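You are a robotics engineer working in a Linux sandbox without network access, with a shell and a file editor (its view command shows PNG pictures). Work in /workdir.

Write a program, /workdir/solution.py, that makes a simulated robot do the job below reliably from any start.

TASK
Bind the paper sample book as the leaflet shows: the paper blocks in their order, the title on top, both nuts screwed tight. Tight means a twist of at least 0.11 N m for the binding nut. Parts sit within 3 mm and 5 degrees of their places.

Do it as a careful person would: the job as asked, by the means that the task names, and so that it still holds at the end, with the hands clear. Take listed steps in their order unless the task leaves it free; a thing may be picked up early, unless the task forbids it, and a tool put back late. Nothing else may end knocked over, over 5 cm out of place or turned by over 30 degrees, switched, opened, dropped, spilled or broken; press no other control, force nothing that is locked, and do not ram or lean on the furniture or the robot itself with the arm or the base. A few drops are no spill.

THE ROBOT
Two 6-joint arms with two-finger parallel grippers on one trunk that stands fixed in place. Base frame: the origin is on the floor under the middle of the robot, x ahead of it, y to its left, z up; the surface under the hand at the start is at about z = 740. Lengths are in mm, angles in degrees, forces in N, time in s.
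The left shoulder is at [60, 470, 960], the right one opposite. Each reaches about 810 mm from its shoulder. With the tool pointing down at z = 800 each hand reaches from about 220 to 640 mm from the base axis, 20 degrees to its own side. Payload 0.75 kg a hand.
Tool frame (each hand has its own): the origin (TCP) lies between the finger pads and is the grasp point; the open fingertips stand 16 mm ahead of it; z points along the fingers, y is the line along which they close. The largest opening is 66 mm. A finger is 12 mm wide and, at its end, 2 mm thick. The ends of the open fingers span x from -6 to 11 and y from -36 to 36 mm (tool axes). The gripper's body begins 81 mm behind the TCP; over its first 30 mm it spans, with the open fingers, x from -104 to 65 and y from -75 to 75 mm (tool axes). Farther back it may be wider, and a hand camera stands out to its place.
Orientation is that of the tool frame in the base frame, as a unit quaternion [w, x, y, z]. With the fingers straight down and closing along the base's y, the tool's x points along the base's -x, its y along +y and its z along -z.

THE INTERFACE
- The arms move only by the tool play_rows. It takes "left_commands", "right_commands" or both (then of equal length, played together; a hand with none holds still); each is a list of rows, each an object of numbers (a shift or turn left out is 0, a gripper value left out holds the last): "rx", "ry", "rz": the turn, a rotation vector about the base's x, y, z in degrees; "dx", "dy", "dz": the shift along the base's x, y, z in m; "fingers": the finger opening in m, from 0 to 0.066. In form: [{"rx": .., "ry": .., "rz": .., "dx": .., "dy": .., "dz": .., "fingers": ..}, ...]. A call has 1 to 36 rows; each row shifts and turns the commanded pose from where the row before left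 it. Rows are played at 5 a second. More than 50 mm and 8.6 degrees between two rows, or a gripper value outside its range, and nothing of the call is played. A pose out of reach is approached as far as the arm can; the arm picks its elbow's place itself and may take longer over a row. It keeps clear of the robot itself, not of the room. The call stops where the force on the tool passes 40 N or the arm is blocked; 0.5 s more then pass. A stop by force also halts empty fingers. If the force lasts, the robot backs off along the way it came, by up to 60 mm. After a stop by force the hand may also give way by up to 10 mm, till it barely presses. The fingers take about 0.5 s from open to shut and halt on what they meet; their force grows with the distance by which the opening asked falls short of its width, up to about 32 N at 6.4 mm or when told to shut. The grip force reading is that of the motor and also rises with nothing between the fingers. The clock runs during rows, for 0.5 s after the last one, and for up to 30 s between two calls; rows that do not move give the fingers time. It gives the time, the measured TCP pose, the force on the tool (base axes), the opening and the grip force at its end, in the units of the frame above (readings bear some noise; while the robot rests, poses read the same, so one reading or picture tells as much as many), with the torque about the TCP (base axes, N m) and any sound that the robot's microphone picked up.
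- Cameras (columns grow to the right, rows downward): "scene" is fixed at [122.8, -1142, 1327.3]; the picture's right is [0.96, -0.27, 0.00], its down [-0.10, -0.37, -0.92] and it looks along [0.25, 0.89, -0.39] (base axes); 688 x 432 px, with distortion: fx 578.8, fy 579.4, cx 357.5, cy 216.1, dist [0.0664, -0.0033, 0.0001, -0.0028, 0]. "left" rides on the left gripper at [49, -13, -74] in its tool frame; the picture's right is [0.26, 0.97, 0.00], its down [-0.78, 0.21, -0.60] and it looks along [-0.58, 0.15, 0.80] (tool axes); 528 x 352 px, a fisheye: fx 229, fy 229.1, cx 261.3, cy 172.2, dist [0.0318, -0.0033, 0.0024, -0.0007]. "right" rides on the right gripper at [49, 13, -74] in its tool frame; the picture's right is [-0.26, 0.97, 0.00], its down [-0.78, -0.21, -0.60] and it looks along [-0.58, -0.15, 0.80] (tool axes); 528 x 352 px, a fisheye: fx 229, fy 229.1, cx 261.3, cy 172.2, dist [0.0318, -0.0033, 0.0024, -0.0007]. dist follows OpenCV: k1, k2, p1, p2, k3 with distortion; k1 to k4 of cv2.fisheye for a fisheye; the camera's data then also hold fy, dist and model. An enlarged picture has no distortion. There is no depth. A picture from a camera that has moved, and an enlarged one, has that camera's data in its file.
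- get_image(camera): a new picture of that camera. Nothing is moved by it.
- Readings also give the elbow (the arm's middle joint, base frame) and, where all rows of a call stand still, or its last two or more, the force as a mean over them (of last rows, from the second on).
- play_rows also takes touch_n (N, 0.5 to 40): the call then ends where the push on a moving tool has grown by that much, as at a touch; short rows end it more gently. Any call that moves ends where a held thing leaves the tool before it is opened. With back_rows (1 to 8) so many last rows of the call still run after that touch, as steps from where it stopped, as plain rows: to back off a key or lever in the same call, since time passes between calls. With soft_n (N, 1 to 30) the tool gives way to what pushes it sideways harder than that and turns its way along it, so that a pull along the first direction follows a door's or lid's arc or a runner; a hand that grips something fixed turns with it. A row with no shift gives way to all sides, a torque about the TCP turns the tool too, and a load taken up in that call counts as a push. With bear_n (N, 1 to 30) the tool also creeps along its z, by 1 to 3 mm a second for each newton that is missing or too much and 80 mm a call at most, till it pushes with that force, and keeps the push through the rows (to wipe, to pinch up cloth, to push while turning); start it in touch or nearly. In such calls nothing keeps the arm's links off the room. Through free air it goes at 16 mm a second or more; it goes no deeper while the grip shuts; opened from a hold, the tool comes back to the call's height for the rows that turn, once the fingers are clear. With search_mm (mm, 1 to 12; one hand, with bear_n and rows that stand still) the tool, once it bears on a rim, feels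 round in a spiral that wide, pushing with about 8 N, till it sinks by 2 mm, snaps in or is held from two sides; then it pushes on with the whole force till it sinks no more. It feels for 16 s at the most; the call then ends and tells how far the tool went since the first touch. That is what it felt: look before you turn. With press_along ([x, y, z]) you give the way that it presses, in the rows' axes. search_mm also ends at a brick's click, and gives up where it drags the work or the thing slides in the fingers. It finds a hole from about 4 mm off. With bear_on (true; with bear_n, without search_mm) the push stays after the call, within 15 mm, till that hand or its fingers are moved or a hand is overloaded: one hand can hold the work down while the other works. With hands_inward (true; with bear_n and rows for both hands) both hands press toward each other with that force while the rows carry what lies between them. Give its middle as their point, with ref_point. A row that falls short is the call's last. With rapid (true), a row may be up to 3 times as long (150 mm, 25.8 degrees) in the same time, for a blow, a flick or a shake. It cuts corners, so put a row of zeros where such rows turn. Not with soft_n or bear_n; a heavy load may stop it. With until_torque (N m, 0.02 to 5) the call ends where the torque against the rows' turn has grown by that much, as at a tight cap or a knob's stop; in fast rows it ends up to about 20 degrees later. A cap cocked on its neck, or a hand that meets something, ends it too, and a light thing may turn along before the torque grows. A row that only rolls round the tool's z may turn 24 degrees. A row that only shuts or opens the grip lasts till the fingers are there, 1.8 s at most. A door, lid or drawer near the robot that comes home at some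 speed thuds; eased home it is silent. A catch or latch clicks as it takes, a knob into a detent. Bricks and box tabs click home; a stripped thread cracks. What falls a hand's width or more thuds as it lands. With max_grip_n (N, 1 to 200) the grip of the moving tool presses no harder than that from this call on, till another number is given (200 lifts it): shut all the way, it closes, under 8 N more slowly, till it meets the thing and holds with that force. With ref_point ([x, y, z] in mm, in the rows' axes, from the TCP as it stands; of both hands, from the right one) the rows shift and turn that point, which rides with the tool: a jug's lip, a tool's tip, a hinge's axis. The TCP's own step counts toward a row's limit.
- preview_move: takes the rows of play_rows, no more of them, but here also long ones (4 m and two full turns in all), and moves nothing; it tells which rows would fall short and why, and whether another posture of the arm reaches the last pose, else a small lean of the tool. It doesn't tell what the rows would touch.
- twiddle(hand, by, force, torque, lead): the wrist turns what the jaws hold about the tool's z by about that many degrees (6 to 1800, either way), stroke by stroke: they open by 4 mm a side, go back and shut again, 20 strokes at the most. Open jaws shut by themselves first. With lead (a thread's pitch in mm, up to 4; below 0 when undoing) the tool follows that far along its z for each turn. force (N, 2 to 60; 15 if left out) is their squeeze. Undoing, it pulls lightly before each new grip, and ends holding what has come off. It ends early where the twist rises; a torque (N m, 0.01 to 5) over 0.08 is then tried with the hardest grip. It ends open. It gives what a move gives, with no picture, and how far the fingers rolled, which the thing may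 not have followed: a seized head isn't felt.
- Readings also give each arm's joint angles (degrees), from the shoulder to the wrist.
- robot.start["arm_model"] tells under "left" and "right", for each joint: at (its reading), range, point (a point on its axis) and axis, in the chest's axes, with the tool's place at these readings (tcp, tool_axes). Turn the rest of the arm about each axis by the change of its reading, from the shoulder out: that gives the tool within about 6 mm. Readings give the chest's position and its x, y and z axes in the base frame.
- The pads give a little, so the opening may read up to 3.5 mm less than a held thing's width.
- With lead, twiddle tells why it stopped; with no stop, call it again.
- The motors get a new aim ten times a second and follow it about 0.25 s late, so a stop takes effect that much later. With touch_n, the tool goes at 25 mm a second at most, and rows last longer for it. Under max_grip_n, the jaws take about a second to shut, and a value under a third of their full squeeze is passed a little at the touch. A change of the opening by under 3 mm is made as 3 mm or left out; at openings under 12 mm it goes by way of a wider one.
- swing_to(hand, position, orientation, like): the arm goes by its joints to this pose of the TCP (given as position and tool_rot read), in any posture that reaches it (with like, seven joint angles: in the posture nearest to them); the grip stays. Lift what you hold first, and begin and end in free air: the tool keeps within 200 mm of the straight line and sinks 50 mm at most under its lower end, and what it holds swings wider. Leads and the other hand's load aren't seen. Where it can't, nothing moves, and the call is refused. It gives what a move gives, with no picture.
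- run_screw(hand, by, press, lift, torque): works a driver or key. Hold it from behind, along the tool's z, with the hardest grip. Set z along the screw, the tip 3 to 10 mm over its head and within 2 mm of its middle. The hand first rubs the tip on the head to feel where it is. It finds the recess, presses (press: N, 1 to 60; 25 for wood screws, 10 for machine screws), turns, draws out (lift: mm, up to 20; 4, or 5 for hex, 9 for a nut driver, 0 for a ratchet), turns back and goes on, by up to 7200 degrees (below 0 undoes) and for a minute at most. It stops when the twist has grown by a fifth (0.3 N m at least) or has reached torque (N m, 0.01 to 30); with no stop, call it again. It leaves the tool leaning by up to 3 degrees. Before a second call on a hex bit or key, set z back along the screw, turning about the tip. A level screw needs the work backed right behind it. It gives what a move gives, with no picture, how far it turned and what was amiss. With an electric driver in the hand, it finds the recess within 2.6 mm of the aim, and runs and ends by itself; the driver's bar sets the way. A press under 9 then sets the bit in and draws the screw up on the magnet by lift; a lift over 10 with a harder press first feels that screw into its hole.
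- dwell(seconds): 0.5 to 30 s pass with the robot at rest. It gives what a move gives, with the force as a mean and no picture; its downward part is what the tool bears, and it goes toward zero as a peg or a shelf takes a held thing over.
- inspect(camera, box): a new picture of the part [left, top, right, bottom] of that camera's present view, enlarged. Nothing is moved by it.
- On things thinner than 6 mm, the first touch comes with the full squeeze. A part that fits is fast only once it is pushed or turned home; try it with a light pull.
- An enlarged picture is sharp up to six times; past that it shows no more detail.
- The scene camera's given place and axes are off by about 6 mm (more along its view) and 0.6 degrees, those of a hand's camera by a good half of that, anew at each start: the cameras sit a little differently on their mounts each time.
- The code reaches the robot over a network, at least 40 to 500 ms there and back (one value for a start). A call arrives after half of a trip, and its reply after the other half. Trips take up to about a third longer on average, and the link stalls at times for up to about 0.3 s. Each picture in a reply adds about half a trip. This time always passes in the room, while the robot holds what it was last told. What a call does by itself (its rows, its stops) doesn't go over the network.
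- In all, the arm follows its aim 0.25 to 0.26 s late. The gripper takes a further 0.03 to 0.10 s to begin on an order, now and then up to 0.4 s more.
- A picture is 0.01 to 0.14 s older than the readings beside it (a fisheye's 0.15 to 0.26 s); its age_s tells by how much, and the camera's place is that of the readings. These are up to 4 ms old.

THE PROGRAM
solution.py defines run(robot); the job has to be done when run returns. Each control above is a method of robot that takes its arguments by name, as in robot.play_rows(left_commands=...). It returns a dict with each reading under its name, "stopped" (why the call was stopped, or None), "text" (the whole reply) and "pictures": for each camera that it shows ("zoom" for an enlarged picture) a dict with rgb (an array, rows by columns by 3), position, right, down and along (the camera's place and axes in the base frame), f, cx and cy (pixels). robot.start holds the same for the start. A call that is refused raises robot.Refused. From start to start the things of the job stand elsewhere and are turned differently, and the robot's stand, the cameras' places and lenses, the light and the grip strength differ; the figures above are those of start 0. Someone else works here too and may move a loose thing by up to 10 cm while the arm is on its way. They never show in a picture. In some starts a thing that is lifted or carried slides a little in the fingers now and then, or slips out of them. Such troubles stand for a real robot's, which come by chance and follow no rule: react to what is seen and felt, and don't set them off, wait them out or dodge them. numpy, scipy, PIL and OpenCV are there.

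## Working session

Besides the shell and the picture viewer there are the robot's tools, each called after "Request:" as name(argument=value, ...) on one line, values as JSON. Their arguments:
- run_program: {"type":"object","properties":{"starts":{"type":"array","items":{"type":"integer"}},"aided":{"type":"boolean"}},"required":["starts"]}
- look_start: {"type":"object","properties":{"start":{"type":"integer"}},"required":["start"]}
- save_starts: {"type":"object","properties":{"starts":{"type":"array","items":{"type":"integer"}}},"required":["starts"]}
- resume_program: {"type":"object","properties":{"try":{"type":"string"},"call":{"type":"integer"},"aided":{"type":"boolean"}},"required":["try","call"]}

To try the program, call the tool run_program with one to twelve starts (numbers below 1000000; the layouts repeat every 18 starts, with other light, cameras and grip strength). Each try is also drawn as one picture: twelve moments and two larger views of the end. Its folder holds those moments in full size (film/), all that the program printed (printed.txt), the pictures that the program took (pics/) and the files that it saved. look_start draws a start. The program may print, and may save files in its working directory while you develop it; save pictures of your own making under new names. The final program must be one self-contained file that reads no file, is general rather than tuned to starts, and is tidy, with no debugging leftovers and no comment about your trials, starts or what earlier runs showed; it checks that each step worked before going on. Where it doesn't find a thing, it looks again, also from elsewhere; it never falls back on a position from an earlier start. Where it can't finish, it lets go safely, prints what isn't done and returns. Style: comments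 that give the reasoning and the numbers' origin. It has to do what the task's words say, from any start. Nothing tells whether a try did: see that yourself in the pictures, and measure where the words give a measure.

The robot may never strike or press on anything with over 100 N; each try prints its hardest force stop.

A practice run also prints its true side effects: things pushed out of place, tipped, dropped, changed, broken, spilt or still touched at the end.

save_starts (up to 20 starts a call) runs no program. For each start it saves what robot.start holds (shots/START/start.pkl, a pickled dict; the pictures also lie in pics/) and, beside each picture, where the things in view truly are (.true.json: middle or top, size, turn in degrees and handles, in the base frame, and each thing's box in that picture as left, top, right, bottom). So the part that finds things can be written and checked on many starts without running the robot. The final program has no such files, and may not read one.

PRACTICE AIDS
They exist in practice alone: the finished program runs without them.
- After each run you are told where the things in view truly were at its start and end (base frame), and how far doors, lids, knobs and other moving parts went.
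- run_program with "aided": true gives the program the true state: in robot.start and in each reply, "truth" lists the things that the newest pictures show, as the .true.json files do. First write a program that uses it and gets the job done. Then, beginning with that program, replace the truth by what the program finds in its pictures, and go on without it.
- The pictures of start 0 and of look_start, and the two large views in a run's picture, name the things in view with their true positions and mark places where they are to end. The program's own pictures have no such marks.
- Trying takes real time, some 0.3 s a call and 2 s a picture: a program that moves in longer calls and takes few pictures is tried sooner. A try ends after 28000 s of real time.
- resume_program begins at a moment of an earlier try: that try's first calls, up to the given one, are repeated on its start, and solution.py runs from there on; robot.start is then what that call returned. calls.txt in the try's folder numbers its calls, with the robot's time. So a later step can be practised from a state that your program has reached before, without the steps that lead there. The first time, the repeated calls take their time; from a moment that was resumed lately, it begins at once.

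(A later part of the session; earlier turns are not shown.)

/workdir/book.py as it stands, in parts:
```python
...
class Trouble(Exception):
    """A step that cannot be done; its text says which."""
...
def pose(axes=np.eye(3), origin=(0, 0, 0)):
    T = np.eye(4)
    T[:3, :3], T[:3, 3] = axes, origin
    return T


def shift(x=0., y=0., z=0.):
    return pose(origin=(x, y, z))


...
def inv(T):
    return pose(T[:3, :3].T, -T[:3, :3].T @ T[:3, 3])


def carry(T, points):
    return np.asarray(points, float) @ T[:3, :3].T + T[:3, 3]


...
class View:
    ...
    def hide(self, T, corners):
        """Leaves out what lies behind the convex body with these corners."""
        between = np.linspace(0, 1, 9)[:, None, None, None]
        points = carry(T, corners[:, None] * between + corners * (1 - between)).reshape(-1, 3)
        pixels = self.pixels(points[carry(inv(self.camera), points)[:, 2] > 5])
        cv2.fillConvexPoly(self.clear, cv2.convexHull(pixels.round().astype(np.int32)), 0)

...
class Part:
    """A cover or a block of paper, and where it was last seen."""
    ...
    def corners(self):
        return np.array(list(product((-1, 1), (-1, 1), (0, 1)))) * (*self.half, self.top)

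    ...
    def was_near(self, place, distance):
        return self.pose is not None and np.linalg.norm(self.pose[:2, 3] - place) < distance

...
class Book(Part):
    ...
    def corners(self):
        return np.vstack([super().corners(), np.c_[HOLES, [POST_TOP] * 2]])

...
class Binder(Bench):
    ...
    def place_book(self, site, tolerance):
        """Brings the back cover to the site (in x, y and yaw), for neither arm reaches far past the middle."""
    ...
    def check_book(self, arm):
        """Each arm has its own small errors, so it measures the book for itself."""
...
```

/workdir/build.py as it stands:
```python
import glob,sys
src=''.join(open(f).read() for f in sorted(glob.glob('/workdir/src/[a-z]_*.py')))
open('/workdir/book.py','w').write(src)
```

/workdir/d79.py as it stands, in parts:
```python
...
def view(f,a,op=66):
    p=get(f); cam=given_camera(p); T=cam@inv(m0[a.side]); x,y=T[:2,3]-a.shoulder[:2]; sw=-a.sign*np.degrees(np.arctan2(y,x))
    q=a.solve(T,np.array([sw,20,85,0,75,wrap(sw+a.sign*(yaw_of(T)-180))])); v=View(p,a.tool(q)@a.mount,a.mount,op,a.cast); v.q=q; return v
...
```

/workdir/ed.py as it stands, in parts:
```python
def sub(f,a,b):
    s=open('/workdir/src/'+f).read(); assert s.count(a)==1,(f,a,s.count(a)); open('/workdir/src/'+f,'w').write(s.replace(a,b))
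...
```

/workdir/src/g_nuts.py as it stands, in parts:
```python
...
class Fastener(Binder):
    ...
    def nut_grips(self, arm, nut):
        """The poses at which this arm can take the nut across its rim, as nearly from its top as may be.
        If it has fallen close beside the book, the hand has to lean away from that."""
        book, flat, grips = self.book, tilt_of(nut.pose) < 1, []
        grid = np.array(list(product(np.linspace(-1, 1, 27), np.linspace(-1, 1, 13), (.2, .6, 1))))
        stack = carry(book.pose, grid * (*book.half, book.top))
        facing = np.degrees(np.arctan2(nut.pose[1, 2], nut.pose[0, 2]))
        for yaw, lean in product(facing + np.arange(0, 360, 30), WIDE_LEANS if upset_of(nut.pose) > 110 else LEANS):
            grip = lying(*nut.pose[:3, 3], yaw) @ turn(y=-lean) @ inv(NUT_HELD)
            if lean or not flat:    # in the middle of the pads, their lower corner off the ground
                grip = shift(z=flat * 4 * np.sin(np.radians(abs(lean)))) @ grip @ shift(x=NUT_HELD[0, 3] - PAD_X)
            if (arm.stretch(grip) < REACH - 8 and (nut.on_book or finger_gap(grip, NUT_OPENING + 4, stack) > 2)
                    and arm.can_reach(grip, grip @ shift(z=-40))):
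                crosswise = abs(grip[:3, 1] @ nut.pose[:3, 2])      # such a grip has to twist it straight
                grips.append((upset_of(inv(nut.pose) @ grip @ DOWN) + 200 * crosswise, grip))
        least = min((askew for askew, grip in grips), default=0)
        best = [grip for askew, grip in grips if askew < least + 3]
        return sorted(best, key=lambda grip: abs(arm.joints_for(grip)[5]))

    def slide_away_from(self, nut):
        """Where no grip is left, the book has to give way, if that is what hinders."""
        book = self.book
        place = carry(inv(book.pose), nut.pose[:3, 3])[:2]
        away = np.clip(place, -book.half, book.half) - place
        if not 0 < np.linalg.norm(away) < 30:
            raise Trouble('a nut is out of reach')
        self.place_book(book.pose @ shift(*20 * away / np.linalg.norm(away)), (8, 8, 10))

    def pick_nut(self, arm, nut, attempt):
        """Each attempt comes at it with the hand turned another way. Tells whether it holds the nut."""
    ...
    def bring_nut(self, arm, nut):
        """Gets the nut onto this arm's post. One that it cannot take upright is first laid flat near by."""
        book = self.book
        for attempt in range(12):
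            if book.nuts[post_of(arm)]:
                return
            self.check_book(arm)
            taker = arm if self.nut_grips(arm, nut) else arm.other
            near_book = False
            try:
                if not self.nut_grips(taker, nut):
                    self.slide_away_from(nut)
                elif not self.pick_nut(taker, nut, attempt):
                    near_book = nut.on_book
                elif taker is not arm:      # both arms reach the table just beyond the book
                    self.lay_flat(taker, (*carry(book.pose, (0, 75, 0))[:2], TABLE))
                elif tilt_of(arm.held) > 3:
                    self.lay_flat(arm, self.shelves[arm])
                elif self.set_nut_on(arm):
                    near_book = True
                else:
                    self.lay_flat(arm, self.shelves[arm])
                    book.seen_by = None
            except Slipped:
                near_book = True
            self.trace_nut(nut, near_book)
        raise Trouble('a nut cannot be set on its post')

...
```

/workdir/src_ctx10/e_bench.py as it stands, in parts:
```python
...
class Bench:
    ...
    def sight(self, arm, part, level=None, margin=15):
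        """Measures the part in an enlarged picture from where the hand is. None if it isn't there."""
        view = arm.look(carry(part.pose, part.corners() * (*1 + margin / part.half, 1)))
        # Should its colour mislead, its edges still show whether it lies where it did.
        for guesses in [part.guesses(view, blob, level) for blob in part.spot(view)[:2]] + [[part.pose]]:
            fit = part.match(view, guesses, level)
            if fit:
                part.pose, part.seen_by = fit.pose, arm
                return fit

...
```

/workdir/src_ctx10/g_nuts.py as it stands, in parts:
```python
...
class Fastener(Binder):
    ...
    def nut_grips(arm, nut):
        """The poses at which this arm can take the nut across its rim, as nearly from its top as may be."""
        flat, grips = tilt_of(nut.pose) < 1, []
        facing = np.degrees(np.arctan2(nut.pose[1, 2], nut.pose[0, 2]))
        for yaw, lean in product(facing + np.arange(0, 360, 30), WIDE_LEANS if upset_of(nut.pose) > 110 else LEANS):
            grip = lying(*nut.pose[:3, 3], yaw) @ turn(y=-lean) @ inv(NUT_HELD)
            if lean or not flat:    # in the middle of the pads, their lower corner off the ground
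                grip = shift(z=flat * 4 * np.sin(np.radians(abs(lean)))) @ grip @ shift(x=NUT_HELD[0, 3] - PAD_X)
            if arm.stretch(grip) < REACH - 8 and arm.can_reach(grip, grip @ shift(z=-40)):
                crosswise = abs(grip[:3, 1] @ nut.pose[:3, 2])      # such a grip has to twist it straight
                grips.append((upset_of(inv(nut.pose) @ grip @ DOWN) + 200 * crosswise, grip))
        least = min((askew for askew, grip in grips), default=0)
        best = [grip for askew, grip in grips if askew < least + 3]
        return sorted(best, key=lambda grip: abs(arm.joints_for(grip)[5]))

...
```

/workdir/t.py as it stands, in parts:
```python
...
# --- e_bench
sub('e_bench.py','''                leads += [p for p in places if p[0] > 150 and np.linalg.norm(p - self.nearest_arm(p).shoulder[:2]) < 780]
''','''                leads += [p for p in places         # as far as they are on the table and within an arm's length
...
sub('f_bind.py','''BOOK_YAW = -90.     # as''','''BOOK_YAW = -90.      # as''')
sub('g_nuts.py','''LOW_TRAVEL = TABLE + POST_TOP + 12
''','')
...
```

View /workdir/view/a.png

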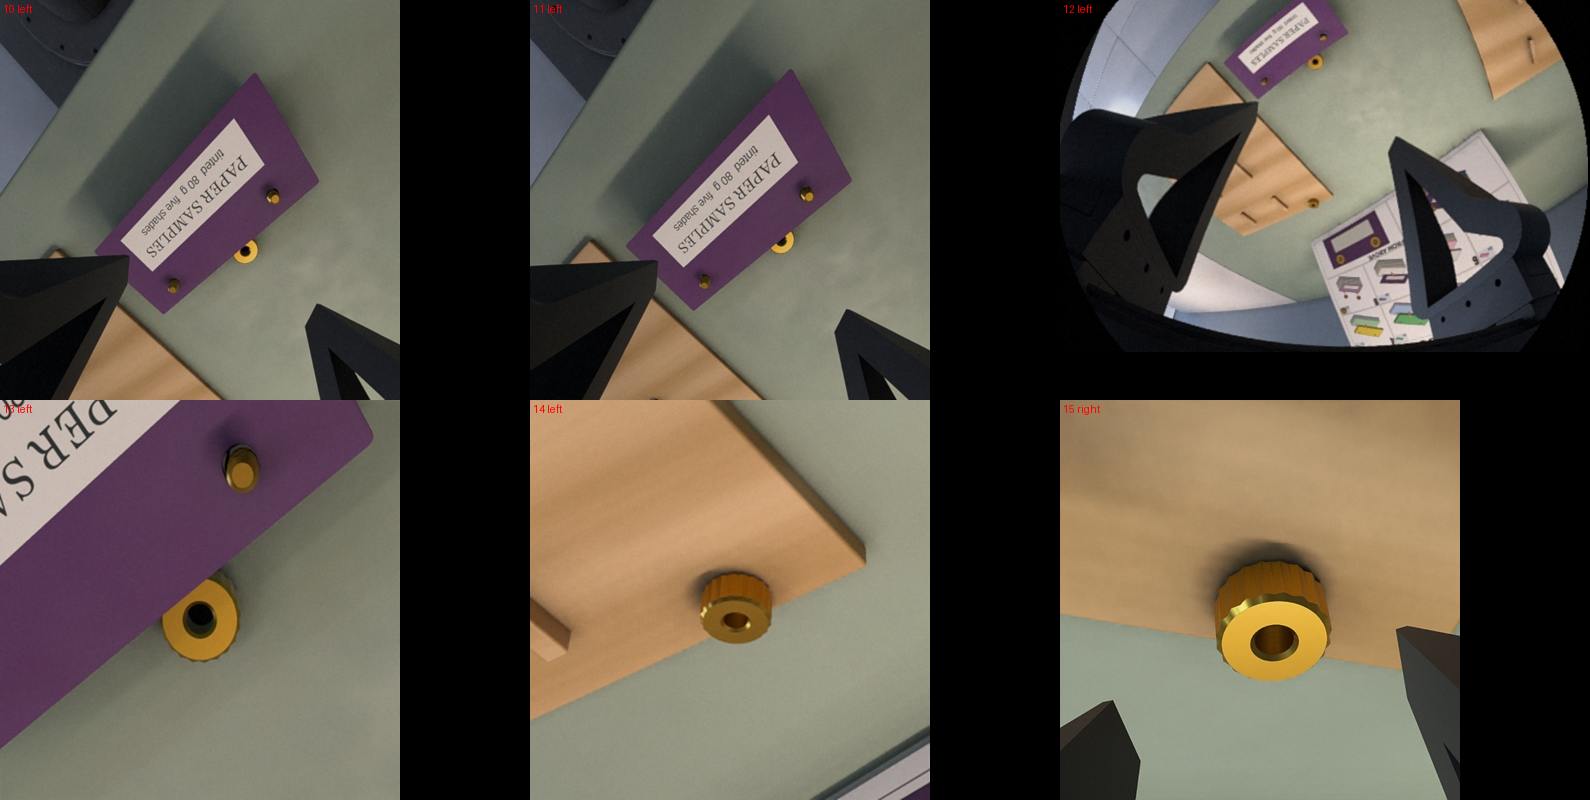

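```bash
cd /workdir && cat > e1.py <<'E'
from ed import *
sub('g_nuts.py','''            taker = arm if self.nut_grips(arm, nut) else arm.other
            near_book = False
            try:
                if not self.nut_grips(taker, nut):
                    self.slide_away_from(nut)
                elif not self.pick_nut(taker, nut, attempt):
''','''            self.slide_away_from(nut)
            self.check_book(arm)
            taker = arm if self.nut_grips(arm, nut) else arm.other
            if not self.nut_grips(taker, nut):
                raise Trouble('a nut is out of reach')
            near_book = False
            try:
                if not self.pick_nut(taker, nut, attempt):
''')
sub('g_nuts.py','''        """Where no grip is left, the book has to give way, if that is what hinders."""
        book = self.book
        place = carry(inv(book.pose), nut.pose[:3, 3])[:2]
        away = np.clip(place, -book.half, book.half) - place
        if not 0 < np.linalg.norm(away) < 30:
            raise Trouble('a nut is out of reach')
        self.place_book(book.pose @ shift(*20 * away / np.linalg.norm(away)), (8, 8, 10))
''','''        """Slides the book away from a nut that has fallen close beside it: upright fingers need 22 mm."""
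        book = self.book
        place = carry(inv(book.pose), nut.pose[:3, 3])[:2]
        away = np.clip(place, -book.half, book.half) - place
        distance = np.linalg.norm(away)
        if 0 < distance < 22 and not nut.on_book:
            self.place_book(book.pose @ shift(*away / distance * (34 - distance)), (7, 7, 10))
''')
sub('g_nuts.py','''as nearly from its top as may be.
        If it has fallen close beside the book, the hand has to lean away from that."""''','''as nearly from its top as may be."""''')
sub('e_bench.py','''        # Should its colour mislead''','''        if isinstance(part, Nut) and not part.on_book and part.was_near(self.book.pose[:2, 3], 110):
            view.hide(self.book.pose, Part.corners(self.book) * (1.02, 1.04, 1))     # it may lie half behind the book
        # Should its colour mislead''')
E
python e1.py && python build.py && sed -n '/def bring_nut/,/def hold_book/p' src/g_nuts.py
```

```text
    def bring_nut(self, arm, nut):
        """Gets the nut onto this arm's post. One that it cannot take upright is first laid flat near by."""
        book = self.book
        for attempt in range(12):
            if book.nuts[post_of(arm)]:
                return
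            self.check_book(arm)
            self.slide_away_from(nut)
            self.check_book(arm)
            taker = arm if self.nut_grips(arm, nut) else arm.other
            if not self.nut_grips(taker, nut):
                raise Trouble('a nut is out of reach')
            near_book = False
            try:
                if not self.pick_nut(taker, nut, attempt):
                    near_book = nut.on_book
                elif taker is not arm:      # both arms reach the table just beyond the book
                    self.lay_flat(taker, (*carry(book.pose, (0, 75, 0))[:2], TABLE))
                elif tilt_of(arm.held) > 3:
                    self.lay_flat(arm, self.shelves[arm])
                elif self.set_nut_on(arm):
                    near_book = True
                else:
                    self.lay_flat(arm, self.shelves[arm])
                    book.seen_by = None
            except Slipped:
                near_book = True
            self.trace_nut(nut, near_book)
        raise Trouble('a nut cannot be set on its post')

    def hold_book(self, arm):
```

Request:
resume_program(try="059_start87", call=420)

```text
start 87: the program ran to its end; ended at 791 s after 114 calls; force stops 0; side effects: none; picture: runs/062_start87/film.png
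truly, at the start (base frame, mm): back cover middle [568.0, 21.0, 768.0], turned 85.0 degrees; blue paper block middle [501.0, -242.0, 760.0], turned -92.0 degrees; green paper block middle [380.0, 333.0, 760.0], turned -89.0 degrees; yellow paper block middle [570.0, 339.0, 760.0], turned -91.0 degrees; pink paper block middle [406.0, -240.0, 760.0], turned -92.0 degrees; white paper block middle [475.0, 336.0, 760.0], turned -88.0 degrees; front cover middle [596.0, -244.0, 757.0], turned -94.0 degrees; binding nut middle [467.0, 238.0, 753.0], turned -166.0 degrees; binding nut middle [632.0, -147.0, 753.0], turned -57.0 degrees; cover board middle [491.0, -232.0, 748.0], turned -91.0 degrees; paper board middle [465.0, 326.0, 748.0], turned -88.0 degrees
truly, at the end (base frame, mm): back cover middle [372.0, -7.0, 768.0], turned -88.0 degrees; blue paper block middle [373.0, -8.0, 747.0], turned -88.0 degrees; green paper block middle [372.0, -8.0, 755.0], turned -88.0 degrees; yellow paper block middle [373.0, -8.0, 763.0], turned -88.0 degrees; pink paper block middle [372.0, -8.0, 771.0], turned -88.0 degrees; white paper block middle [373.0, -8.0, 779.0], turned -88.0 degrees; front cover middle [373.0, -8.0, 784.0], turned -88.0 degrees; binding nut middle [389.0, 33.0, 797.0], turned -74.0 degrees; binding nut middle [632.0, -147.0, 753.0], turned -57.0 degrees; paper board middle [465.0, 326.0, 748.0], turned -88.0 degrees; cover board middle [491.0, -232.0, 748.0], turned -91.0 degrees
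  nut [458.82 242.49 752.1 ] [0. 0. 1.] moved [-0.65 -0.14  0.89]
  nut miss [ 1.02 -1.15  0.78 -0.1  -0.4  -0.09] lean 0
nut at [-12.43  59.01  12.62]
nut at [-13.07  38.56  11.36] call 61
  nut [423.92  10.73 745.02] [0. 0. 1.] moved [ 0.17 -1.8  -6.33]
  nut miss [-0.86 -0.16  1.63  0.24  0.25 -0.24] lean 0
  held [ 1.84  0.3  11.72] tilt 2.8 share 1.00 0.98
  rough [-0.39 -0.5   0.18  0.4   0.16  0.21] 0.99 post [-0.05 -0.16  0.01] 0.98
  nut depth 6.7 6/2.7 7/0.3 6/0.9 6/0.2 6/0.6 6/0.4 2/1.4 2/0.1 1/0.4 1/0.2 -4/1.5 -6/1.8 -6/1.1 -6/1.1 -6/1.1 -7/1.1 -7/1.0 -7/0.9 push 8.7
  on book [-38.36  20.15  56.54] 0.96
END OK call 114 real 142
```

```bash
cd /workdir && python final.py && cp final_solution.py final_v3.py && cp final_v3.py solution.py && diff final_v2.py final_v3.py
```

```text
1754 lines; longest 119 ; prints: ["print(f'The {thing.name} has slipped out of the {self.side} hand.')", "print(f'The {arm.side} nut is screwed down; the last twist read {met:.2f} N m.')", "print(f'Setback in {name}: {trouble}')", 'print(f\'Not done: {", ".join(undone)}.\' if undone else \'The book is bound, and both nuts are tight.\')']
never used run
unused in match {'level'}
once only CHAIN_APPROX_SIMPLE
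once only RETR_EXTERNAL
once only SOLVEPNP_IPPE
once only MORPH_OPEN
once only TCP
once only INTER_LINEAR
433c433
<             if fit.matched.mean() > .93:
---
>             if fit.matched.mean() + fit.clarity > 1.88:     # true edges give over 1.95, a finger's struts under 1.8
970a971,972
>         if isinstance(part, Nut) and not part.on_book and part.was_near(self.book.pose[:2, 3], 110):
>             view.hide(self.book.pose, Part.corners(self.book) * (1.02, 1.04, 1))     # it may lie half behind the book
1052a1055,1061
> def finger_gap(T, opening, points):
>     """How far at least these points are from the fingers, with the tool at this pose."""
>     points, planes = carry(inv(T), points), ConvexHull(FINGER_HULL).equations
>     points[:, 1] = abs(points[:, 1]) - opening / 2
>     return (points @ planes[:, :3].T + planes[:, 3]).max(1).min()
> 
> 
1156,1160c1165,1166
<         posts = carry(inv(T) @ self.book.pose, [(*hole, z) for hole, z in product(HOLES, heights)])
<         posts[:, 1] = abs(posts[:, 1]) - OPEN / 2
<         planes = ConvexHull(FINGER_HULL).equations
<         return ((posts @ planes[:, :3].T + planes[:, 3]).max(1).min() > POST_RADIUS + 2
<                 and carry(T, BODY)[:, 2].min() > RISER + 12)
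---
>         posts = carry(self.book.pose, [(*hole, z) for hole, z in product(HOLES, heights)])
>         return finger_gap(T, OPEN, posts) > POST_RADIUS + 2 and carry(T, BODY)[:, 2].min() > RISER + 12
1405c1411
<         known = len(self.surveys)
---
>         known, last = len(self.surveys), nut.pose
1408a1415,1416
>             if last is not None:        # the other nut may show as well
>                 places.sort(key=lambda place: np.linalg.norm(place - last[:2, 3]))
1440,1441c1448
<     @staticmethod
<     def nut_grips(arm, nut):
---
>     def nut_grips(self, arm, nut):
1443c1450,1452
<         flat, grips = tilt_of(nut.pose) < 1, []
---
>         book, flat, grips = self.book, tilt_of(nut.pose) < 1, []
>         grid = np.array(list(product(np.linspace(-1, 1, 27), np.linspace(-1, 1, 13), (.2, .6, 1))))
>         stack = carry(book.pose, grid * (*book.half, book.top))
1449c1458,1459
<             if arm.stretch(grip) < REACH - 8 and arm.can_reach(grip, grip @ shift(z=-40)):
---
>             if (arm.stretch(grip) < REACH - 8 and (nut.on_book or finger_gap(grip, NUT_OPENING + 4, stack) > 2)
>                     and arm.can_reach(grip, grip @ shift(z=-40))):
1455a1466,1474
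>     def slide_away_from(self, nut):
>         """Slides the book away from a nut that has fallen close beside it: upright fingers need 22 mm."""
>         book = self.book
>         place = carry(inv(book.pose), nut.pose[:3, 3])[:2]
>         away = np.clip(place, -book.half, book.half) - place
>         distance = np.linalg.norm(away)
>         if 0 < distance < 22 and not nut.on_book:
>             self.place_book(book.pose @ shift(*away / distance * (34 - distance)), (7, 7, 10))
> 
1532a1552,1553
>             self.slide_away_from(nut)
>             self.check_book(arm)
1635c1656
<             loose = idle > 16 and not hard      # 12 strokes at most bring it from there to the cover
---
>             loose = idle > 24 and not hard      # more strokes than the whole thread takes
```

Request:
run_program(starts=[99,100,101,102,103,104,105,106,107,108,109,110])

```text
start 99: the program ran to its end; ended at 1551 s after 909 calls; force stops 0; side effects: none; picture: runs/063_start99/film.png
truly, at the start (base frame, mm): back cover middle [487.0, 67.0, 768.0], turned 46.0 degrees; blue paper block middle [449.0, -211.0, 760.0], turned -90.0 degrees; green paper block middle [365.0, 365.0, 760.0], turned -90.0 degrees; yellow paper block middle [555.0, 365.0, 760.0], turned -93.0 degrees; pink paper block middle [354.0, -211.0, 760.0], turned -91.0 degrees; white paper block middle [460.0, 365.0, 760.0], turned -90.0 degrees; front cover middle [544.0, -210.0, 757.0], turned -93.0 degrees; binding nut middle [293.0, 288.0, 749.0], turned 155.0 degrees; binding nut middle [329.0, -101.0, 753.0], turned 162.0 degrees; cover board middle [439.0, -201.0, 748.0], turned -90.0 degrees; paper board middle [450.0, 355.0, 748.0], turned -90.0 degrees
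truly, at the end (base frame, mm): back cover middle [347.0, 10.0, 768.0], turned -92.0 degrees; blue paper block middle [347.0, 10.0, 747.0], turned -92.0 degrees; green paper block middle [347.0, 10.0, 755.0], turned -92.0 degrees; yellow paper block middle [347.0, 10.0, 763.0], turned -92.0 degrees; pink paper block middle [347.0, 10.0, 771.0], turned -92.0 degrees; white paper block middle [347.0, 10.0, 779.0], turned -92.0 degrees; front cover middle [348.0, 9.0, 784.0], turned -92.0 degrees; binding nut middle [366.0, 49.0, 791.0], turned -178.0 degrees; binding nut middle [364.0, -31.0, 791.0], turned 127.0 degrees; paper board middle [449.0, 354.0, 748.0], turned -90.0 degrees; cover board middle [439.0, -201.0, 748.0], turned -90.0 degrees
The right nut is screwed down; the last twist read 0.14 N m.
The left nut is screwed down; the last twist read 0.13 N m.
The book is bound, and both nuts are tight.

start 100: the program ran to its end; ended at 1985 s after 1288 calls; force stops 0; side effects: none; picture: runs/063_start100/film.png
truly, at the start (base frame, mm): back cover middle [500.0, 70.0, 768.0], turned -154.0 degrees; blue paper block middle [486.0, -303.0, 760.0], turned -94.0 degrees; green paper block middle [397.0, 321.0, 760.0], turned -95.0 degrees; yellow paper block middle [586.0, 305.0, 760.0], turned -98.0 degrees; pink paper block middle [391.0, -298.0, 760.0], turned -94.0 degrees; white paper block middle [491.0, 313.0, 760.0], turned -95.0 degrees; front cover middle [581.0, -308.0, 757.0], turned -96.0 degrees; binding nut middle [416.0, 177.0, 749.0], turned 106.0 degrees; binding nut middle [502.0, -162.0, 749.0], turned -54.0 degrees; cover board middle [476.0, -292.0, 748.0], turned -93.0 degrees; paper board middle [481.0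, 304.0, 748.0], turned -95.0 degrees
truly, at the end (base frame, mm): back cover middle [360.0, -7.0, 768.0], turned -96.0 degrees; blue paper block middle [360.0, -8.0, 747.0], turned -95.0 degrees; green paper block middle [360.0, -7.0, 755.0], turned -95.0 degrees; yellow paper block middle [360.0, -8.0, 763.0], turned -95.0 degrees; pink paper block middle [360.0, -7.0, 771.0], turned -95.0 degrees; white paper block middle [360.0, -7.0, 779.0], turned -95.0 degrees; front cover middle [361.0, -7.0, 784.0], turned -95.0 degrees; binding nut middle [382.0, 31.0, 791.0], turned -23.0 degrees; binding nut middle [374.0, -49.0, 791.0], turned -88.0 degrees; paper board middle [481.0, 304.0, 748.0], turned -95.0 degrees; cover board middle [476.0, -293.0, 748.0], turned -93.0 degrees
The left nut is screwed down; the last twist read 0.12 N m.
The right nut is screwed down; the last twist read 0.11 N m.
The book is bound, and both nuts are tight.

start 101: the program ran to its end; ended at 2260 s after 1166 calls; force stops 0; side effects: none; picture: runs/063_start101/film.png
truly, at the start (base frame, mm): back cover middle [544.0, 171.0, 768.0], turned 121.0 degrees; blue paper block middle [547.0, -208.0, 760.0], turned -86.0 degrees; green paper block middle [432.0, 447.0, 760.0], turned -91.0 degrees; yellow paper block middle [622.0, 446.0, 760.0], turned -94.0 degrees; pink paper block middle [453.0, -217.0, 760.0], turned -86.0 degrees; white paper block middle [527.0, 446.0, 760.0], turned -90.0 degrees; front cover middle [642.0, -199.0, 757.0], turned -88.0 degrees; binding nut middle [638.0, 325.0, 753.0], turned -2.0 degrees; binding nut middle [544.0, -91.0, 753.0], turned 151.0 degrees; paper board middle [517.0, 436.0, 748.0], turned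 -90.0 degrees
truly, at the end (base frame, mm): back cover middle [422.0, 5.0, 768.0], turned -89.0 degrees; blue paper block middle [422.0, 5.0, 747.0], turned -89.0 degrees; green paper block middle [421.0, 5.0, 755.0], turned -89.0 degrees; yellow paper block middle [422.0, 5.0, 763.0], turned -89.0 degrees; pink paper block middle [422.0, 5.0, 771.0], turned -89.0 degrees; white paper block middle [422.0, 5.0, 779.0], turned -89.0 degrees; front cover middle [422.0, 5.0, 784.0], turned -89.0 degrees; binding nut middle [439.0, 45.0, 791.0], turned 27.0 degrees; binding nut middle [440.0, -35.0, 791.0], turned 93.0 degrees; paper board middle [518.0, 436.0, 748.0], turned -90.0 degrees; cover board middle [536.0, -199.0, 748.0], turned -85.0 degrees
The pink block has slipped out of the right hand.
The pink block has slipped out of the right hand.
The right nut is screwed down; the last twist read 0.19 N m.
The left nut is screwed down; the last twist read 0.20 N m.
The book is bound, and both nuts are tight.

start 102: the program ran to its end; ended at 1385 s after 821 calls; force stops 0; side effects: none; picture: runs/063_start102/film.png
truly, at the start (base frame, mm): back cover middle [423.0, 13.0, 768.0], turned -50.0 degrees; blue paper block middle [394.0, -319.0, 760.0], turned -95.0 degrees; green paper block middle [310.0, 309.0, 760.0], turned -91.0 degrees; yellow paper block middle [500.0, 309.0, 760.0], turned -93.0 degrees; pink paper block middle [299.0, -313.0, 760.0], turned -95.0 degrees; white paper block middle [405.0, 309.0, 760.0], turned -90.0 degrees; front cover middle [489.0, -326.0, 757.0], turned -97.0 degrees; binding nut middle [332.0, 406.0, 753.0], turned 110.0 degrees; binding nut middle [491.0, -196.0, 753.0], turned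 131.0 degrees; cover board middle [385.0, -309.0, 748.0], turned -94.0 degrees; paper board middle [394.0, 299.0, 748.0], turned -90.0 degrees; sample book leaflet middle [687.0, 125.0, 873.0], turned -97.0 degrees
truly, at the end (base frame, mm): back cover middle [300.0, 0.0, 768.0], turned -89.0 degrees; blue paper block middle [300.0, 1.0, 747.0], turned -89.0 degrees; green paper block middle [300.0, 1.0, 755.0], turned -89.0 degrees; yellow paper block middle [300.0, 1.0, 763.0], turned -89.0 degrees; pink paper block middle [300.0, 1.0, 771.0], turned -89.0 degrees; white paper block middle [300.0, 1.0, 779.0], turned -89.0 degrees; front cover middle [300.0, 0.0, 784.0], turned -89.0 degrees; binding nut middle [318.0, 40.0, 791.0], turned -34.0 degrees; binding nut middle [319.0, -40.0, 791.0], turned 156.0 degrees; cover board middle [385.0, -308.0, 748.0], turned -94.0 degrees; paper board middle [394.0, 299.0, 748.0], turned -90.0 degrees
The right nut is screwed down; the last twist read 0.19 N m.
The left nut is screwed down; the last twist read 0.14 N m.
The book is bound, and both nuts are tight.

start 103: the program ran to its end; ended at 1308 s after 843 calls; force stops 0; side effects: none; picture: runs/063_start103/film.png
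truly, at the start (base frame, mm): back cover middle [489.0, 122.0, 768.0], turned 100.0 degrees; blue paper block middle [456.0, -171.0, 760.0], turned -90.0 degrees; green paper block middle [359.0, 437.0, 760.0], turned -92.0 degrees; yellow paper block middle [549.0, 431.0, 760.0], turned -95.0 degrees; pink paper block middle [361.0, -173.0, 760.0], turned -90.0 degrees; white paper block middle [454.0, 434.0, 760.0], turned -92.0 degrees; front cover middle [551.0, -168.0, 757.0], turned -92.0 degrees; binding nut middle [535.0, 270.0, 745.0], turned -55.0 degrees; binding nut middle [302.0, -223.0, 753.0], turned 16.0 degrees; cover board middle [445.0, -161.0, 748.0], turned -89.0 degrees; paper board middle [444.0, 424.0, 748.0], turned -92.0 degrees
truly, at the end (base frame, mm): back cover middle [338.0, 48.0, 768.0], turned -91.0 degrees; blue paper block middle [338.0, 48.0, 747.0], turned -90.0 degrees; green paper block middle [338.0, 48.0, 755.0], turned -90.0 degrees; yellow paper block middle [338.0, 48.0, 763.0], turned -90.0 degrees; pink paper block middle [338.0, 48.0, 771.0], turned -90.0 degrees; white paper block middle [339.0, 48.0, 779.0], turned -90.0 degrees; front cover middle [339.0, 48.0, 784.0], turned -90.0 degrees; binding nut middle [357.0, 88.0, 791.0], turned 107.0 degrees; binding nut middle [356.0, 8.0, 791.0], turned 3.0 degrees; paper board middle [444.0, 424.0, 748.0], turned -92.0 degrees; cover board middle [445.0, -161.0, 748.0], turned -89.0 degrees
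The right nut is screwed down; the last twist read 0.19 N m.
The left nut is screwed down; the last twist read 0.19 N m.
The book is bound, and both nuts are tight.

start 104: the program ran to its end; ended at 1184 s after 793 calls; force stops 0; side effects: none; picture: runs/063_start104/film.png
truly, at the start (base frame, mm): back cover middle [492.0, 26.0, 768.0], turned 167.0 degrees; blue paper block middle [446.0, -222.0, 760.0], turned -89.0 degrees; green paper block middle [353.0, 363.0, 760.0], turned -88.0 degrees; yellow paper block middle [543.0, 371.0, 760.0], turned -91.0 degrees; pink paper block middle [351.0, -226.0, 760.0], turned -89.0 degrees; white paper block middle [448.0, 367.0, 760.0], turned -88.0 degrees; front cover middle [541.0, -219.0, 757.0], turned -91.0 degrees; binding nut middle [364.0, 267.0, 753.0], turned 15.0 degrees; binding nut middle [374.0, -316.0, 753.0], turned 171.0 degrees; cover board middle [435.0, -213.0, 748.0], turned -88.0 degrees; paper board middle [438.0, 356.0, 748.0], turned -88.0 degrees; sample book leaflet middle [720.0, 112.0, 873.0], turned -93.0 degrees
truly, at the end (base frame, mm): back cover middle [339.0, 0.0, 768.0], turned -91.0 degrees; blue paper block middle [339.0, 0.0, 747.0], turned -91.0 degrees; green paper block middle [339.0, 0.0, 755.0], turned -91.0 degrees; yellow paper block middle [339.0, 0.0, 763.0], turned -91.0 degrees; pink paper block middle [339.0, 1.0, 771.0], turned -91.0 degrees; white paper block middle [339.0, 0.0, 779.0], turned -91.0 degrees; front cover middle [339.0, 0.0, 784.0], turned -91.0 degrees; binding nut middle [358.0, 40.0, 791.0], turned -82.0 degrees; binding nut middle [356.0, -40.0, 791.0], turned 158.0 degrees; paper board middle [438.0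, 356.0, 748.0], turned -88.0 degrees; cover board middle [435.0, -213.0, 748.0], turned -88.0 degrees
The left nut is screwed down; the last twist read 0.13 N m.
The right nut is screwed down; the last twist read 0.16 N m.
The book is bound, and both nuts are tight.

start 105: the program ran to its end; ended at 1739 s after 974 calls; force stops 0; side effects: none; picture: runs/063_start105/film.png
truly, at the start (base frame, mm): back cover middle [568.0, 21.0, 768.0], turned 85.0 degrees; blue paper block middle [501.0, -242.0, 760.0], turned -92.0 degrees; green paper block middle [380.0, 333.0, 760.0], turned -89.0 degrees; yellow paper block middle [570.0, 339.0, 760.0], turned -91.0 degrees; pink paper block middle [406.0, -240.0, 760.0], turned -92.0 degrees; white paper block middle [475.0, 336.0, 760.0], turned -88.0 degrees; front cover middle [596.0, -244.0, 757.0], turned -94.0 degrees; binding nut middle [467.0, 238.0, 753.0], turned -166.0 degrees; binding nut middle [632.0, -146.0, 753.0], turned -57.0 degrees; cover board middle [491.0, -232.0, 748.0], turned -91.0 degrees; paper board middle [465.0, 326.0, 748.0], turned -88.0 degrees
truly, at the end (base frame, mm): back cover middle [392.0, -10.0, 768.0], turned -90.0 degrees; blue paper block middle [392.0, -9.0, 747.0], turned -90.0 degrees; green paper block middle [392.0, -9.0, 755.0], turned -90.0 degrees; yellow paper block middle [392.0, -10.0, 763.0], turned -90.0 degrees; pink paper block middle [392.0, -9.0, 771.0], turned -90.0 degrees; white paper block middle [392.0, -9.0, 779.0], turned -90.0 degrees; front cover middle [393.0, -9.0, 784.0], turned -90.0 degrees; binding nut middle [411.0, 30.0, 791.0], turned 102.0 degrees; binding nut middle [410.0, -50.0, 791.0], turned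 -168.0 degrees; paper board middle [465.0, 326.0, 748.0], turned -88.0 degrees; cover board middle [491.0, -232.0, 748.0], turned -91.0 degrees
The left nut is screwed down; the last twist read 0.13 N m.
The right nut is screwed down; the last twist read 0.15 N m.
The book is bound, and both nuts are tight.

start 106: the program ran to its end; ended at 1440 s after 962 calls; force stops 0; side effects: none; picture: runs/063_start106/film.png
truly, at the start (base frame, mm): back cover middle [531.0, 120.0, 768.0], turned -124.0 degrees; blue paper block middle [497.0, -251.0, 760.0], turned -95.0 degrees; green paper block middle [406.0, 387.0, 760.0], turned -93.0 degrees; yellow paper block middle [596.0, 379.0, 760.0], turned -96.0 degrees; pink paper block middle [402.0, -244.0, 760.0], turned -95.0 degrees; white paper block middle [501.0, 383.0, 760.0], turned -93.0 degrees; front cover middle [592.0, -259.0, 757.0], turned -97.0 degrees; binding nut middle [581.0, 470.0, 753.0], turned 82.0 degrees; binding nut middle [459.0, -151.0, 753.0], turned 139.0 degrees; cover board middle [488.0, -241.0, 748.0], turned -94.0 degrees; paper board middle [490.0, 373.0, 748.0], turned -92.0 degrees
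truly, at the end (base frame, mm): back cover middle [389.0, 4.0, 768.0], turned -91.0 degrees; blue paper block middle [389.0, 4.0, 747.0], turned -91.0 degrees; green paper block middle [389.0, 4.0, 755.0], turned -91.0 degrees; yellow paper block middle [390.0, 4.0, 763.0], turned -91.0 degrees; pink paper block middle [390.0, 4.0, 771.0], turned -91.0 degrees; white paper block middle [390.0, 3.0, 779.0], turned -91.0 degrees; front cover middle [390.0, 3.0, 784.0], turned -91.0 degrees; binding nut middle [408.0, 43.0, 791.0], turned -74.0 degrees; binding nut middle [407.0, -37.0, 791.0], turned 149.0 degrees; paper board middle [490.0, 373.0, 748.0], turned -92.0 degrees; cover board middle [488.0, -241.0, 748.0], turned -94.0 degrees
The right nut is screwed down; the last twist read 0.23 N m.
The left nut is screwed down; the last twist read 0.17 N m.
The book is bound, and both nuts are tight.

start 107: the program ran to its end; ended at 1814 s after 1000 calls; force stops 0; side effects: none; picture: runs/063_start107/film.png
truly, at the start (base frame, mm): back cover middle [485.0, 138.0, 768.0], turned 123.0 degrees; blue paper block middle [498.0, -187.0, 760.0], turned -93.0 degrees; green paper block middle [409.0, 401.0, 760.0], turned -91.0 degrees; yellow paper block middle [599.0, 400.0, 760.0], turned -94.0 degrees; pink paper block middle [403.0, -183.0, 760.0], turned -94.0 degrees; white paper block middle [504.0, 401.0, 760.0], turned -90.0 degrees; front cover middle [593.0, -192.0, 757.0], turned -96.0 degrees; binding nut middle [338.0, 410.0, 750.0], turned -170.0 degrees; binding nut middle [564.0, -92.0, 753.0], turned 25.0 degrees; cover board middle [489.0, -177.0, 748.0], turned -93.0 degrees; paper board middle [494.0, 391.0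, 748.0], turned -90.0 degrees
truly, at the end (base frame, mm): back cover middle [399.0, 33.0, 768.0], turned -90.0 degrees; blue paper block middle [399.0, 33.0, 747.0], turned -90.0 degrees; green paper block middle [399.0, 33.0, 755.0], turned -90.0 degrees; yellow paper block middle [399.0, 33.0, 763.0], turned -90.0 degrees; pink paper block middle [399.0, 33.0, 771.0], turned -90.0 degrees; white paper block middle [399.0, 33.0, 779.0], turned -90.0 degrees; front cover middle [399.0, 32.0, 784.0], turned -89.0 degrees; binding nut middle [417.0, 73.0, 791.0], turned 142.0 degrees; binding nut middle [417.0, -7.0, 791.0], turned -59.0 degrees; paper board middle [493.0, 394.0, 748.0], turned -91.0 degrees; cover board middle [489.0, -177.0, 748.0], turned -93.0 degrees
The right nut is screwed down; the last twist read 0.16 N m.
The left nut is screwed down; the last twist read 0.19 N m.
The book is bound, and both nuts are tight.

start 108: the program ran to its end; ended at 1568 s after 898 calls; force stops 0; side effects: none; picture: runs/063_start108/film.png
truly, at the start (base frame, mm): back cover middle [468.0, 54.0, 768.0], turned -54.0 degrees; blue paper block middle [399.0, -279.0, 760.0], turned -90.0 degrees; green paper block middle [313.0, 316.0, 760.0], turned -91.0 degrees; yellow paper block middle [503.0, 313.0, 760.0], turned -94.0 degrees; pink paper block middle [304.0, -279.0, 760.0], turned -91.0 degrees; white paper block middle [408.0, 315.0, 760.0], turned -91.0 degrees; front cover middle [494.0, -278.0, 757.0], turned -93.0 degrees; binding nut middle [466.0, 183.0, 753.0], turned 15.0 degrees; binding nut middle [505.0, -172.0, 753.0], turned 172.0 degrees; cover board middle [389.0, -269.0, 748.0], turned -90.0 degrees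; sample book leaflet middle [705.0, 33.0, 873.0], turned -79.0 degrees; paper board middle [398.0, 305.0, 748.0], turned -91.0 degrees
truly, at the end (base frame, mm): back cover middle [299.0, 4.0, 768.0], turned -90.0 degrees; blue paper block middle [299.0, 4.0, 747.0], turned -90.0 degrees; green paper block middle [298.0, 4.0, 755.0], turned -90.0 degrees; yellow paper block middle [298.0, 4.0, 763.0], turned -90.0 degrees; pink paper block middle [299.0, 4.0, 771.0], turned -90.0 degrees; white paper block middle [299.0, 4.0, 779.0], turned -90.0 degrees; front cover middle [300.0, 3.0, 784.0], turned -90.0 degrees; binding nut middle [317.0, 44.0, 791.0], turned -112.0 degrees; binding nut middle [317.0, -36.0, 791.0], turned 168.0 degrees; paper board middle [398.0, 305.0, 748.0], turned -91.0 degrees; cover board middle [390.0, -269.0, 748.0], turned -90.0 degrees
The right nut is screwed down; the last twist read 0.17 N m.
The left nut is screwed down; the last twist read 0.16 N m.
The book is bound, and both nuts are tight.

start 109: the program ran to its end; ended at 1380 s after 936 calls; force stops 0; side effects: none; picture: runs/063_start109/film.png
truly, at the start (base frame, mm): back cover middle [487.0, 40.0, 768.0], turned -125.0 degrees; blue paper block middle [482.0, -239.0, 760.0], turned -90.0 degrees; green paper block middle [400.0, 361.0, 760.0], turned -92.0 degrees; yellow paper block middle [590.0, 355.0, 760.0], turned -95.0 degrees; pink paper block middle [387.0, -240.0, 760.0], turned -90.0 degrees; white paper block middle [495.0, 358.0, 760.0], turned -92.0 degrees; front cover middle [577.0, -238.0, 757.0], turned -92.0 degrees; binding nut middle [463.0, 214.0, 750.0], turned 179.0 degrees; binding nut middle [594.0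, -119.0, 753.0], turned 71.0 degrees; cover board middle [472.0, -229.0, 748.0], turned -89.0 degrees; paper board middle [485.0, 348.0, 748.0], turned -92.0 degrees
truly, at the end (base frame, mm): back cover middle [374.0, -4.0, 768.0], turned -92.0 degrees; blue paper block middle [373.0, -3.0, 747.0], turned -92.0 degrees; green paper block middle [373.0, -3.0, 755.0], turned -92.0 degrees; yellow paper block middle [374.0, -3.0, 763.0], turned -92.0 degrees; pink paper block middle [374.0, -3.0, 771.0], turned -92.0 degrees; white paper block middle [374.0, -3.0, 779.0], turned -92.0 degrees; front cover middle [374.0, -3.0, 784.0], turned -92.0 degrees; binding nut middle [393.0, 35.0, 791.0], turned 88.0 degrees; binding nut middle [390.0, -45.0, 791.0], turned 129.0 degrees; paper board middle [485.0, 348.0, 748.0], turned -92.0 degrees; cover board middle [472.0, -229.0, 748.0], turned -89.0 degrees
The right nut is screwed down; the last twist read 0.12 N m.
The left nut is screwed down; the last twist read 0.23 N m.
The book is bound, and both nuts are tight.

start 110: the program ran to its end; ended at 1379 s after 980 calls; force stops 0; side effects: none; picture: runs/063_start110/film.png
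truly, at the start (base frame, mm): back cover middle [536.0, 10.0, 768.0], turned 166.0 degrees; blue paper block middle [489.0, -280.0, 760.0], turned -95.0 degrees; green paper block middle [398.0, 357.0, 760.0], turned -98.0 degrees; yellow paper block middle [586.0, 332.0, 760.0], turned -101.0 degrees; pink paper block middle [395.0, -274.0, 760.0], turned -95.0 degrees; white paper block middle [492.0, 344.0, 760.0], turned -98.0 degrees; front cover middle [584.0, -287.0, 757.0], turned -97.0 degrees; binding nut middle [363.0, 219.0, 750.0], turned 0.0 degrees; binding nut middle [563.0, -153.0, 753.0], turned -33.0 degrees; cover board middle [480.0, -270.0, 748.0], turned -94.0 degrees; paper board middle [481.0, 336.0, 748.0], turned -97.0 degrees
truly, at the end (base frame, mm): back cover middle [384.0, 4.0, 768.0], turned -88.0 degrees; blue paper block middle [384.0, 5.0, 747.0], turned -88.0 degrees; green paper block middle [383.0, 5.0, 755.0], turned -88.0 degrees; yellow paper block middle [384.0, 5.0, 763.0], turned -88.0 degrees; pink paper block middle [384.0, 5.0, 771.0], turned -88.0 degrees; white paper block middle [384.0, 5.0, 779.0], turned -88.0 degrees; front cover middle [385.0, 5.0, 784.0], turned -88.0 degrees; binding nut middle [401.0, 45.0, 791.0], turned -31.0 degrees; binding nut middle [403.0, -35.0, 791.0], turned -39.0 degrees; paper board middle [481.0, 336.0, 748.0], turned -98.0 degrees; cover board middle [480.0, -270.0, 748.0], turned -94.0 degrees
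The right nut is screwed down; the last twist read 0.14 N m.
The left nut is screwed down; the last twist read 0.16 N m.
The book is bound, and both nuts are tight.
```

```bash
cd /workdir && cat drv_twist.py && cat d71.py | head -30; awk '{print $4}' runs/063_start100/calls.txt | uniq -c | tail -120 | awk '{printf "%s%s ",$1,substr($2,1,1)}'; tail -45 runs/063_start100/calls.txt | awk '{printf "%s:%s:%s ",$1,$2,substr($4,1,4)}'
```

```text
import sys,traceback,io,time; sys.path.insert(0,'/workdir')
from dbg import *
class Extra(Count):
    extra={}
    def play_rows(s,**kw): return Count.__getattr__(s,'play_rows')(**kw,**s.extra)
def run(robot):
  out=sys.stdout; sys.stdout=open('out.txt','w',buffering=1); robot=Extra(robot); end='OK'
  b=Job(robot)
  try:
    steps=b.steps()
    for k,(name,step) in enumerate(steps[:8]):
        print('==',name,calls()); step()
    nut=steps[7][1].args[0]; arm=nut.arm; start,stop=STROKE[::-arm.sign]; way=np.sign(stop-start)
    save(b,'s7')
    print('== EXPERIMENT',calls())
    yaw=yaw_of(b.book.pose@inward(arm)); b.hold_book(arm.other)
    b.travel(arm,lying(*nut.pose[:3,3],yaw)@shift(z=28)@inv(NUT_HELD)); arm.roll(start,NUT_OPENING)
    tw=lambda: arm.reply[arm.side+'_wrist_torque'][2]
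    def sweep(limit,step,n):
        robot.extra={'until_torque':limit}; a=arm.command[5]; q0=arm.q[5]
        s=arm.play([np.r_[arm.command[:5],a+way*step*(i+1)] for i in range(n)]); robot.extra={}
        print('X limit %.2f step %g: %s after %.1f deg, reading %.2f grip %.0f'%(limit,step,'STOP' if s else 'through',abs(arm.q[5]-q0),tw(),arm.reply[arm.side+'_gripper_force']))
        return s
    b.reach_round(arm,nut,start)
    for w in (way,-way):
        r=[]
        for i in range(14): arm.roll(arm.command[5]+3*w); r.append(tw())
        print('X free roll',w*way,'mean %.3f sd %.3f'%(np.mean(r[1:]),np.std(r[1:])))
    arm.roll(start)
    for limit in (.05,.03,.02):
        s=sweep(limit,3,10); print('X (open)')
        if s: b.reach_round(arm,nut,start)
        arm.roll(start)
    for step,n in ((3,10),(15,2)):
      misses=0
      for limit in (.11,.12,.13,.14,.15,.17,.19,.22):
        b.reach_round(arm,nut,start); arm.roll(start); arm.fingers(0)
        s=sweep(limit,step,n)
        arm.fingers(NUT_OPENING)
        if not s: arm.roll(start); misses+=1
        if misses==2: break
  except Exception as e: traceback.print_exc(file=sys.stdout); end='FAIL %r'%(e,)
  b.clear_hands(); print('END',end,calls()); sys.stdout=out; print(end)
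import re,glob,sys
for run in sorted(sum((glob.glob('runs/%s_*'%r) for r in sys.argv[1:]),[])):
    try: t=open(run+'/out.txt').read()
    except: continue
    for part in t.split('== screwing')[1:]:
        part=part.split('\n== ')[0]
        g=re.findall(r'((?: -?\d\.\d{3}/\d)+) g(\d+),',part)
        last=[float(re.findall(r'(-?\d\.\d{3})/',a)[-1]) for a,_ in g]
        if g: print(run[5:],'grip',g[-1][1],'n',len(g),'proofs',re.findall(r'proofs (\d+)',part),' '.join('%.3f'%v for v in last[-10:]))
```

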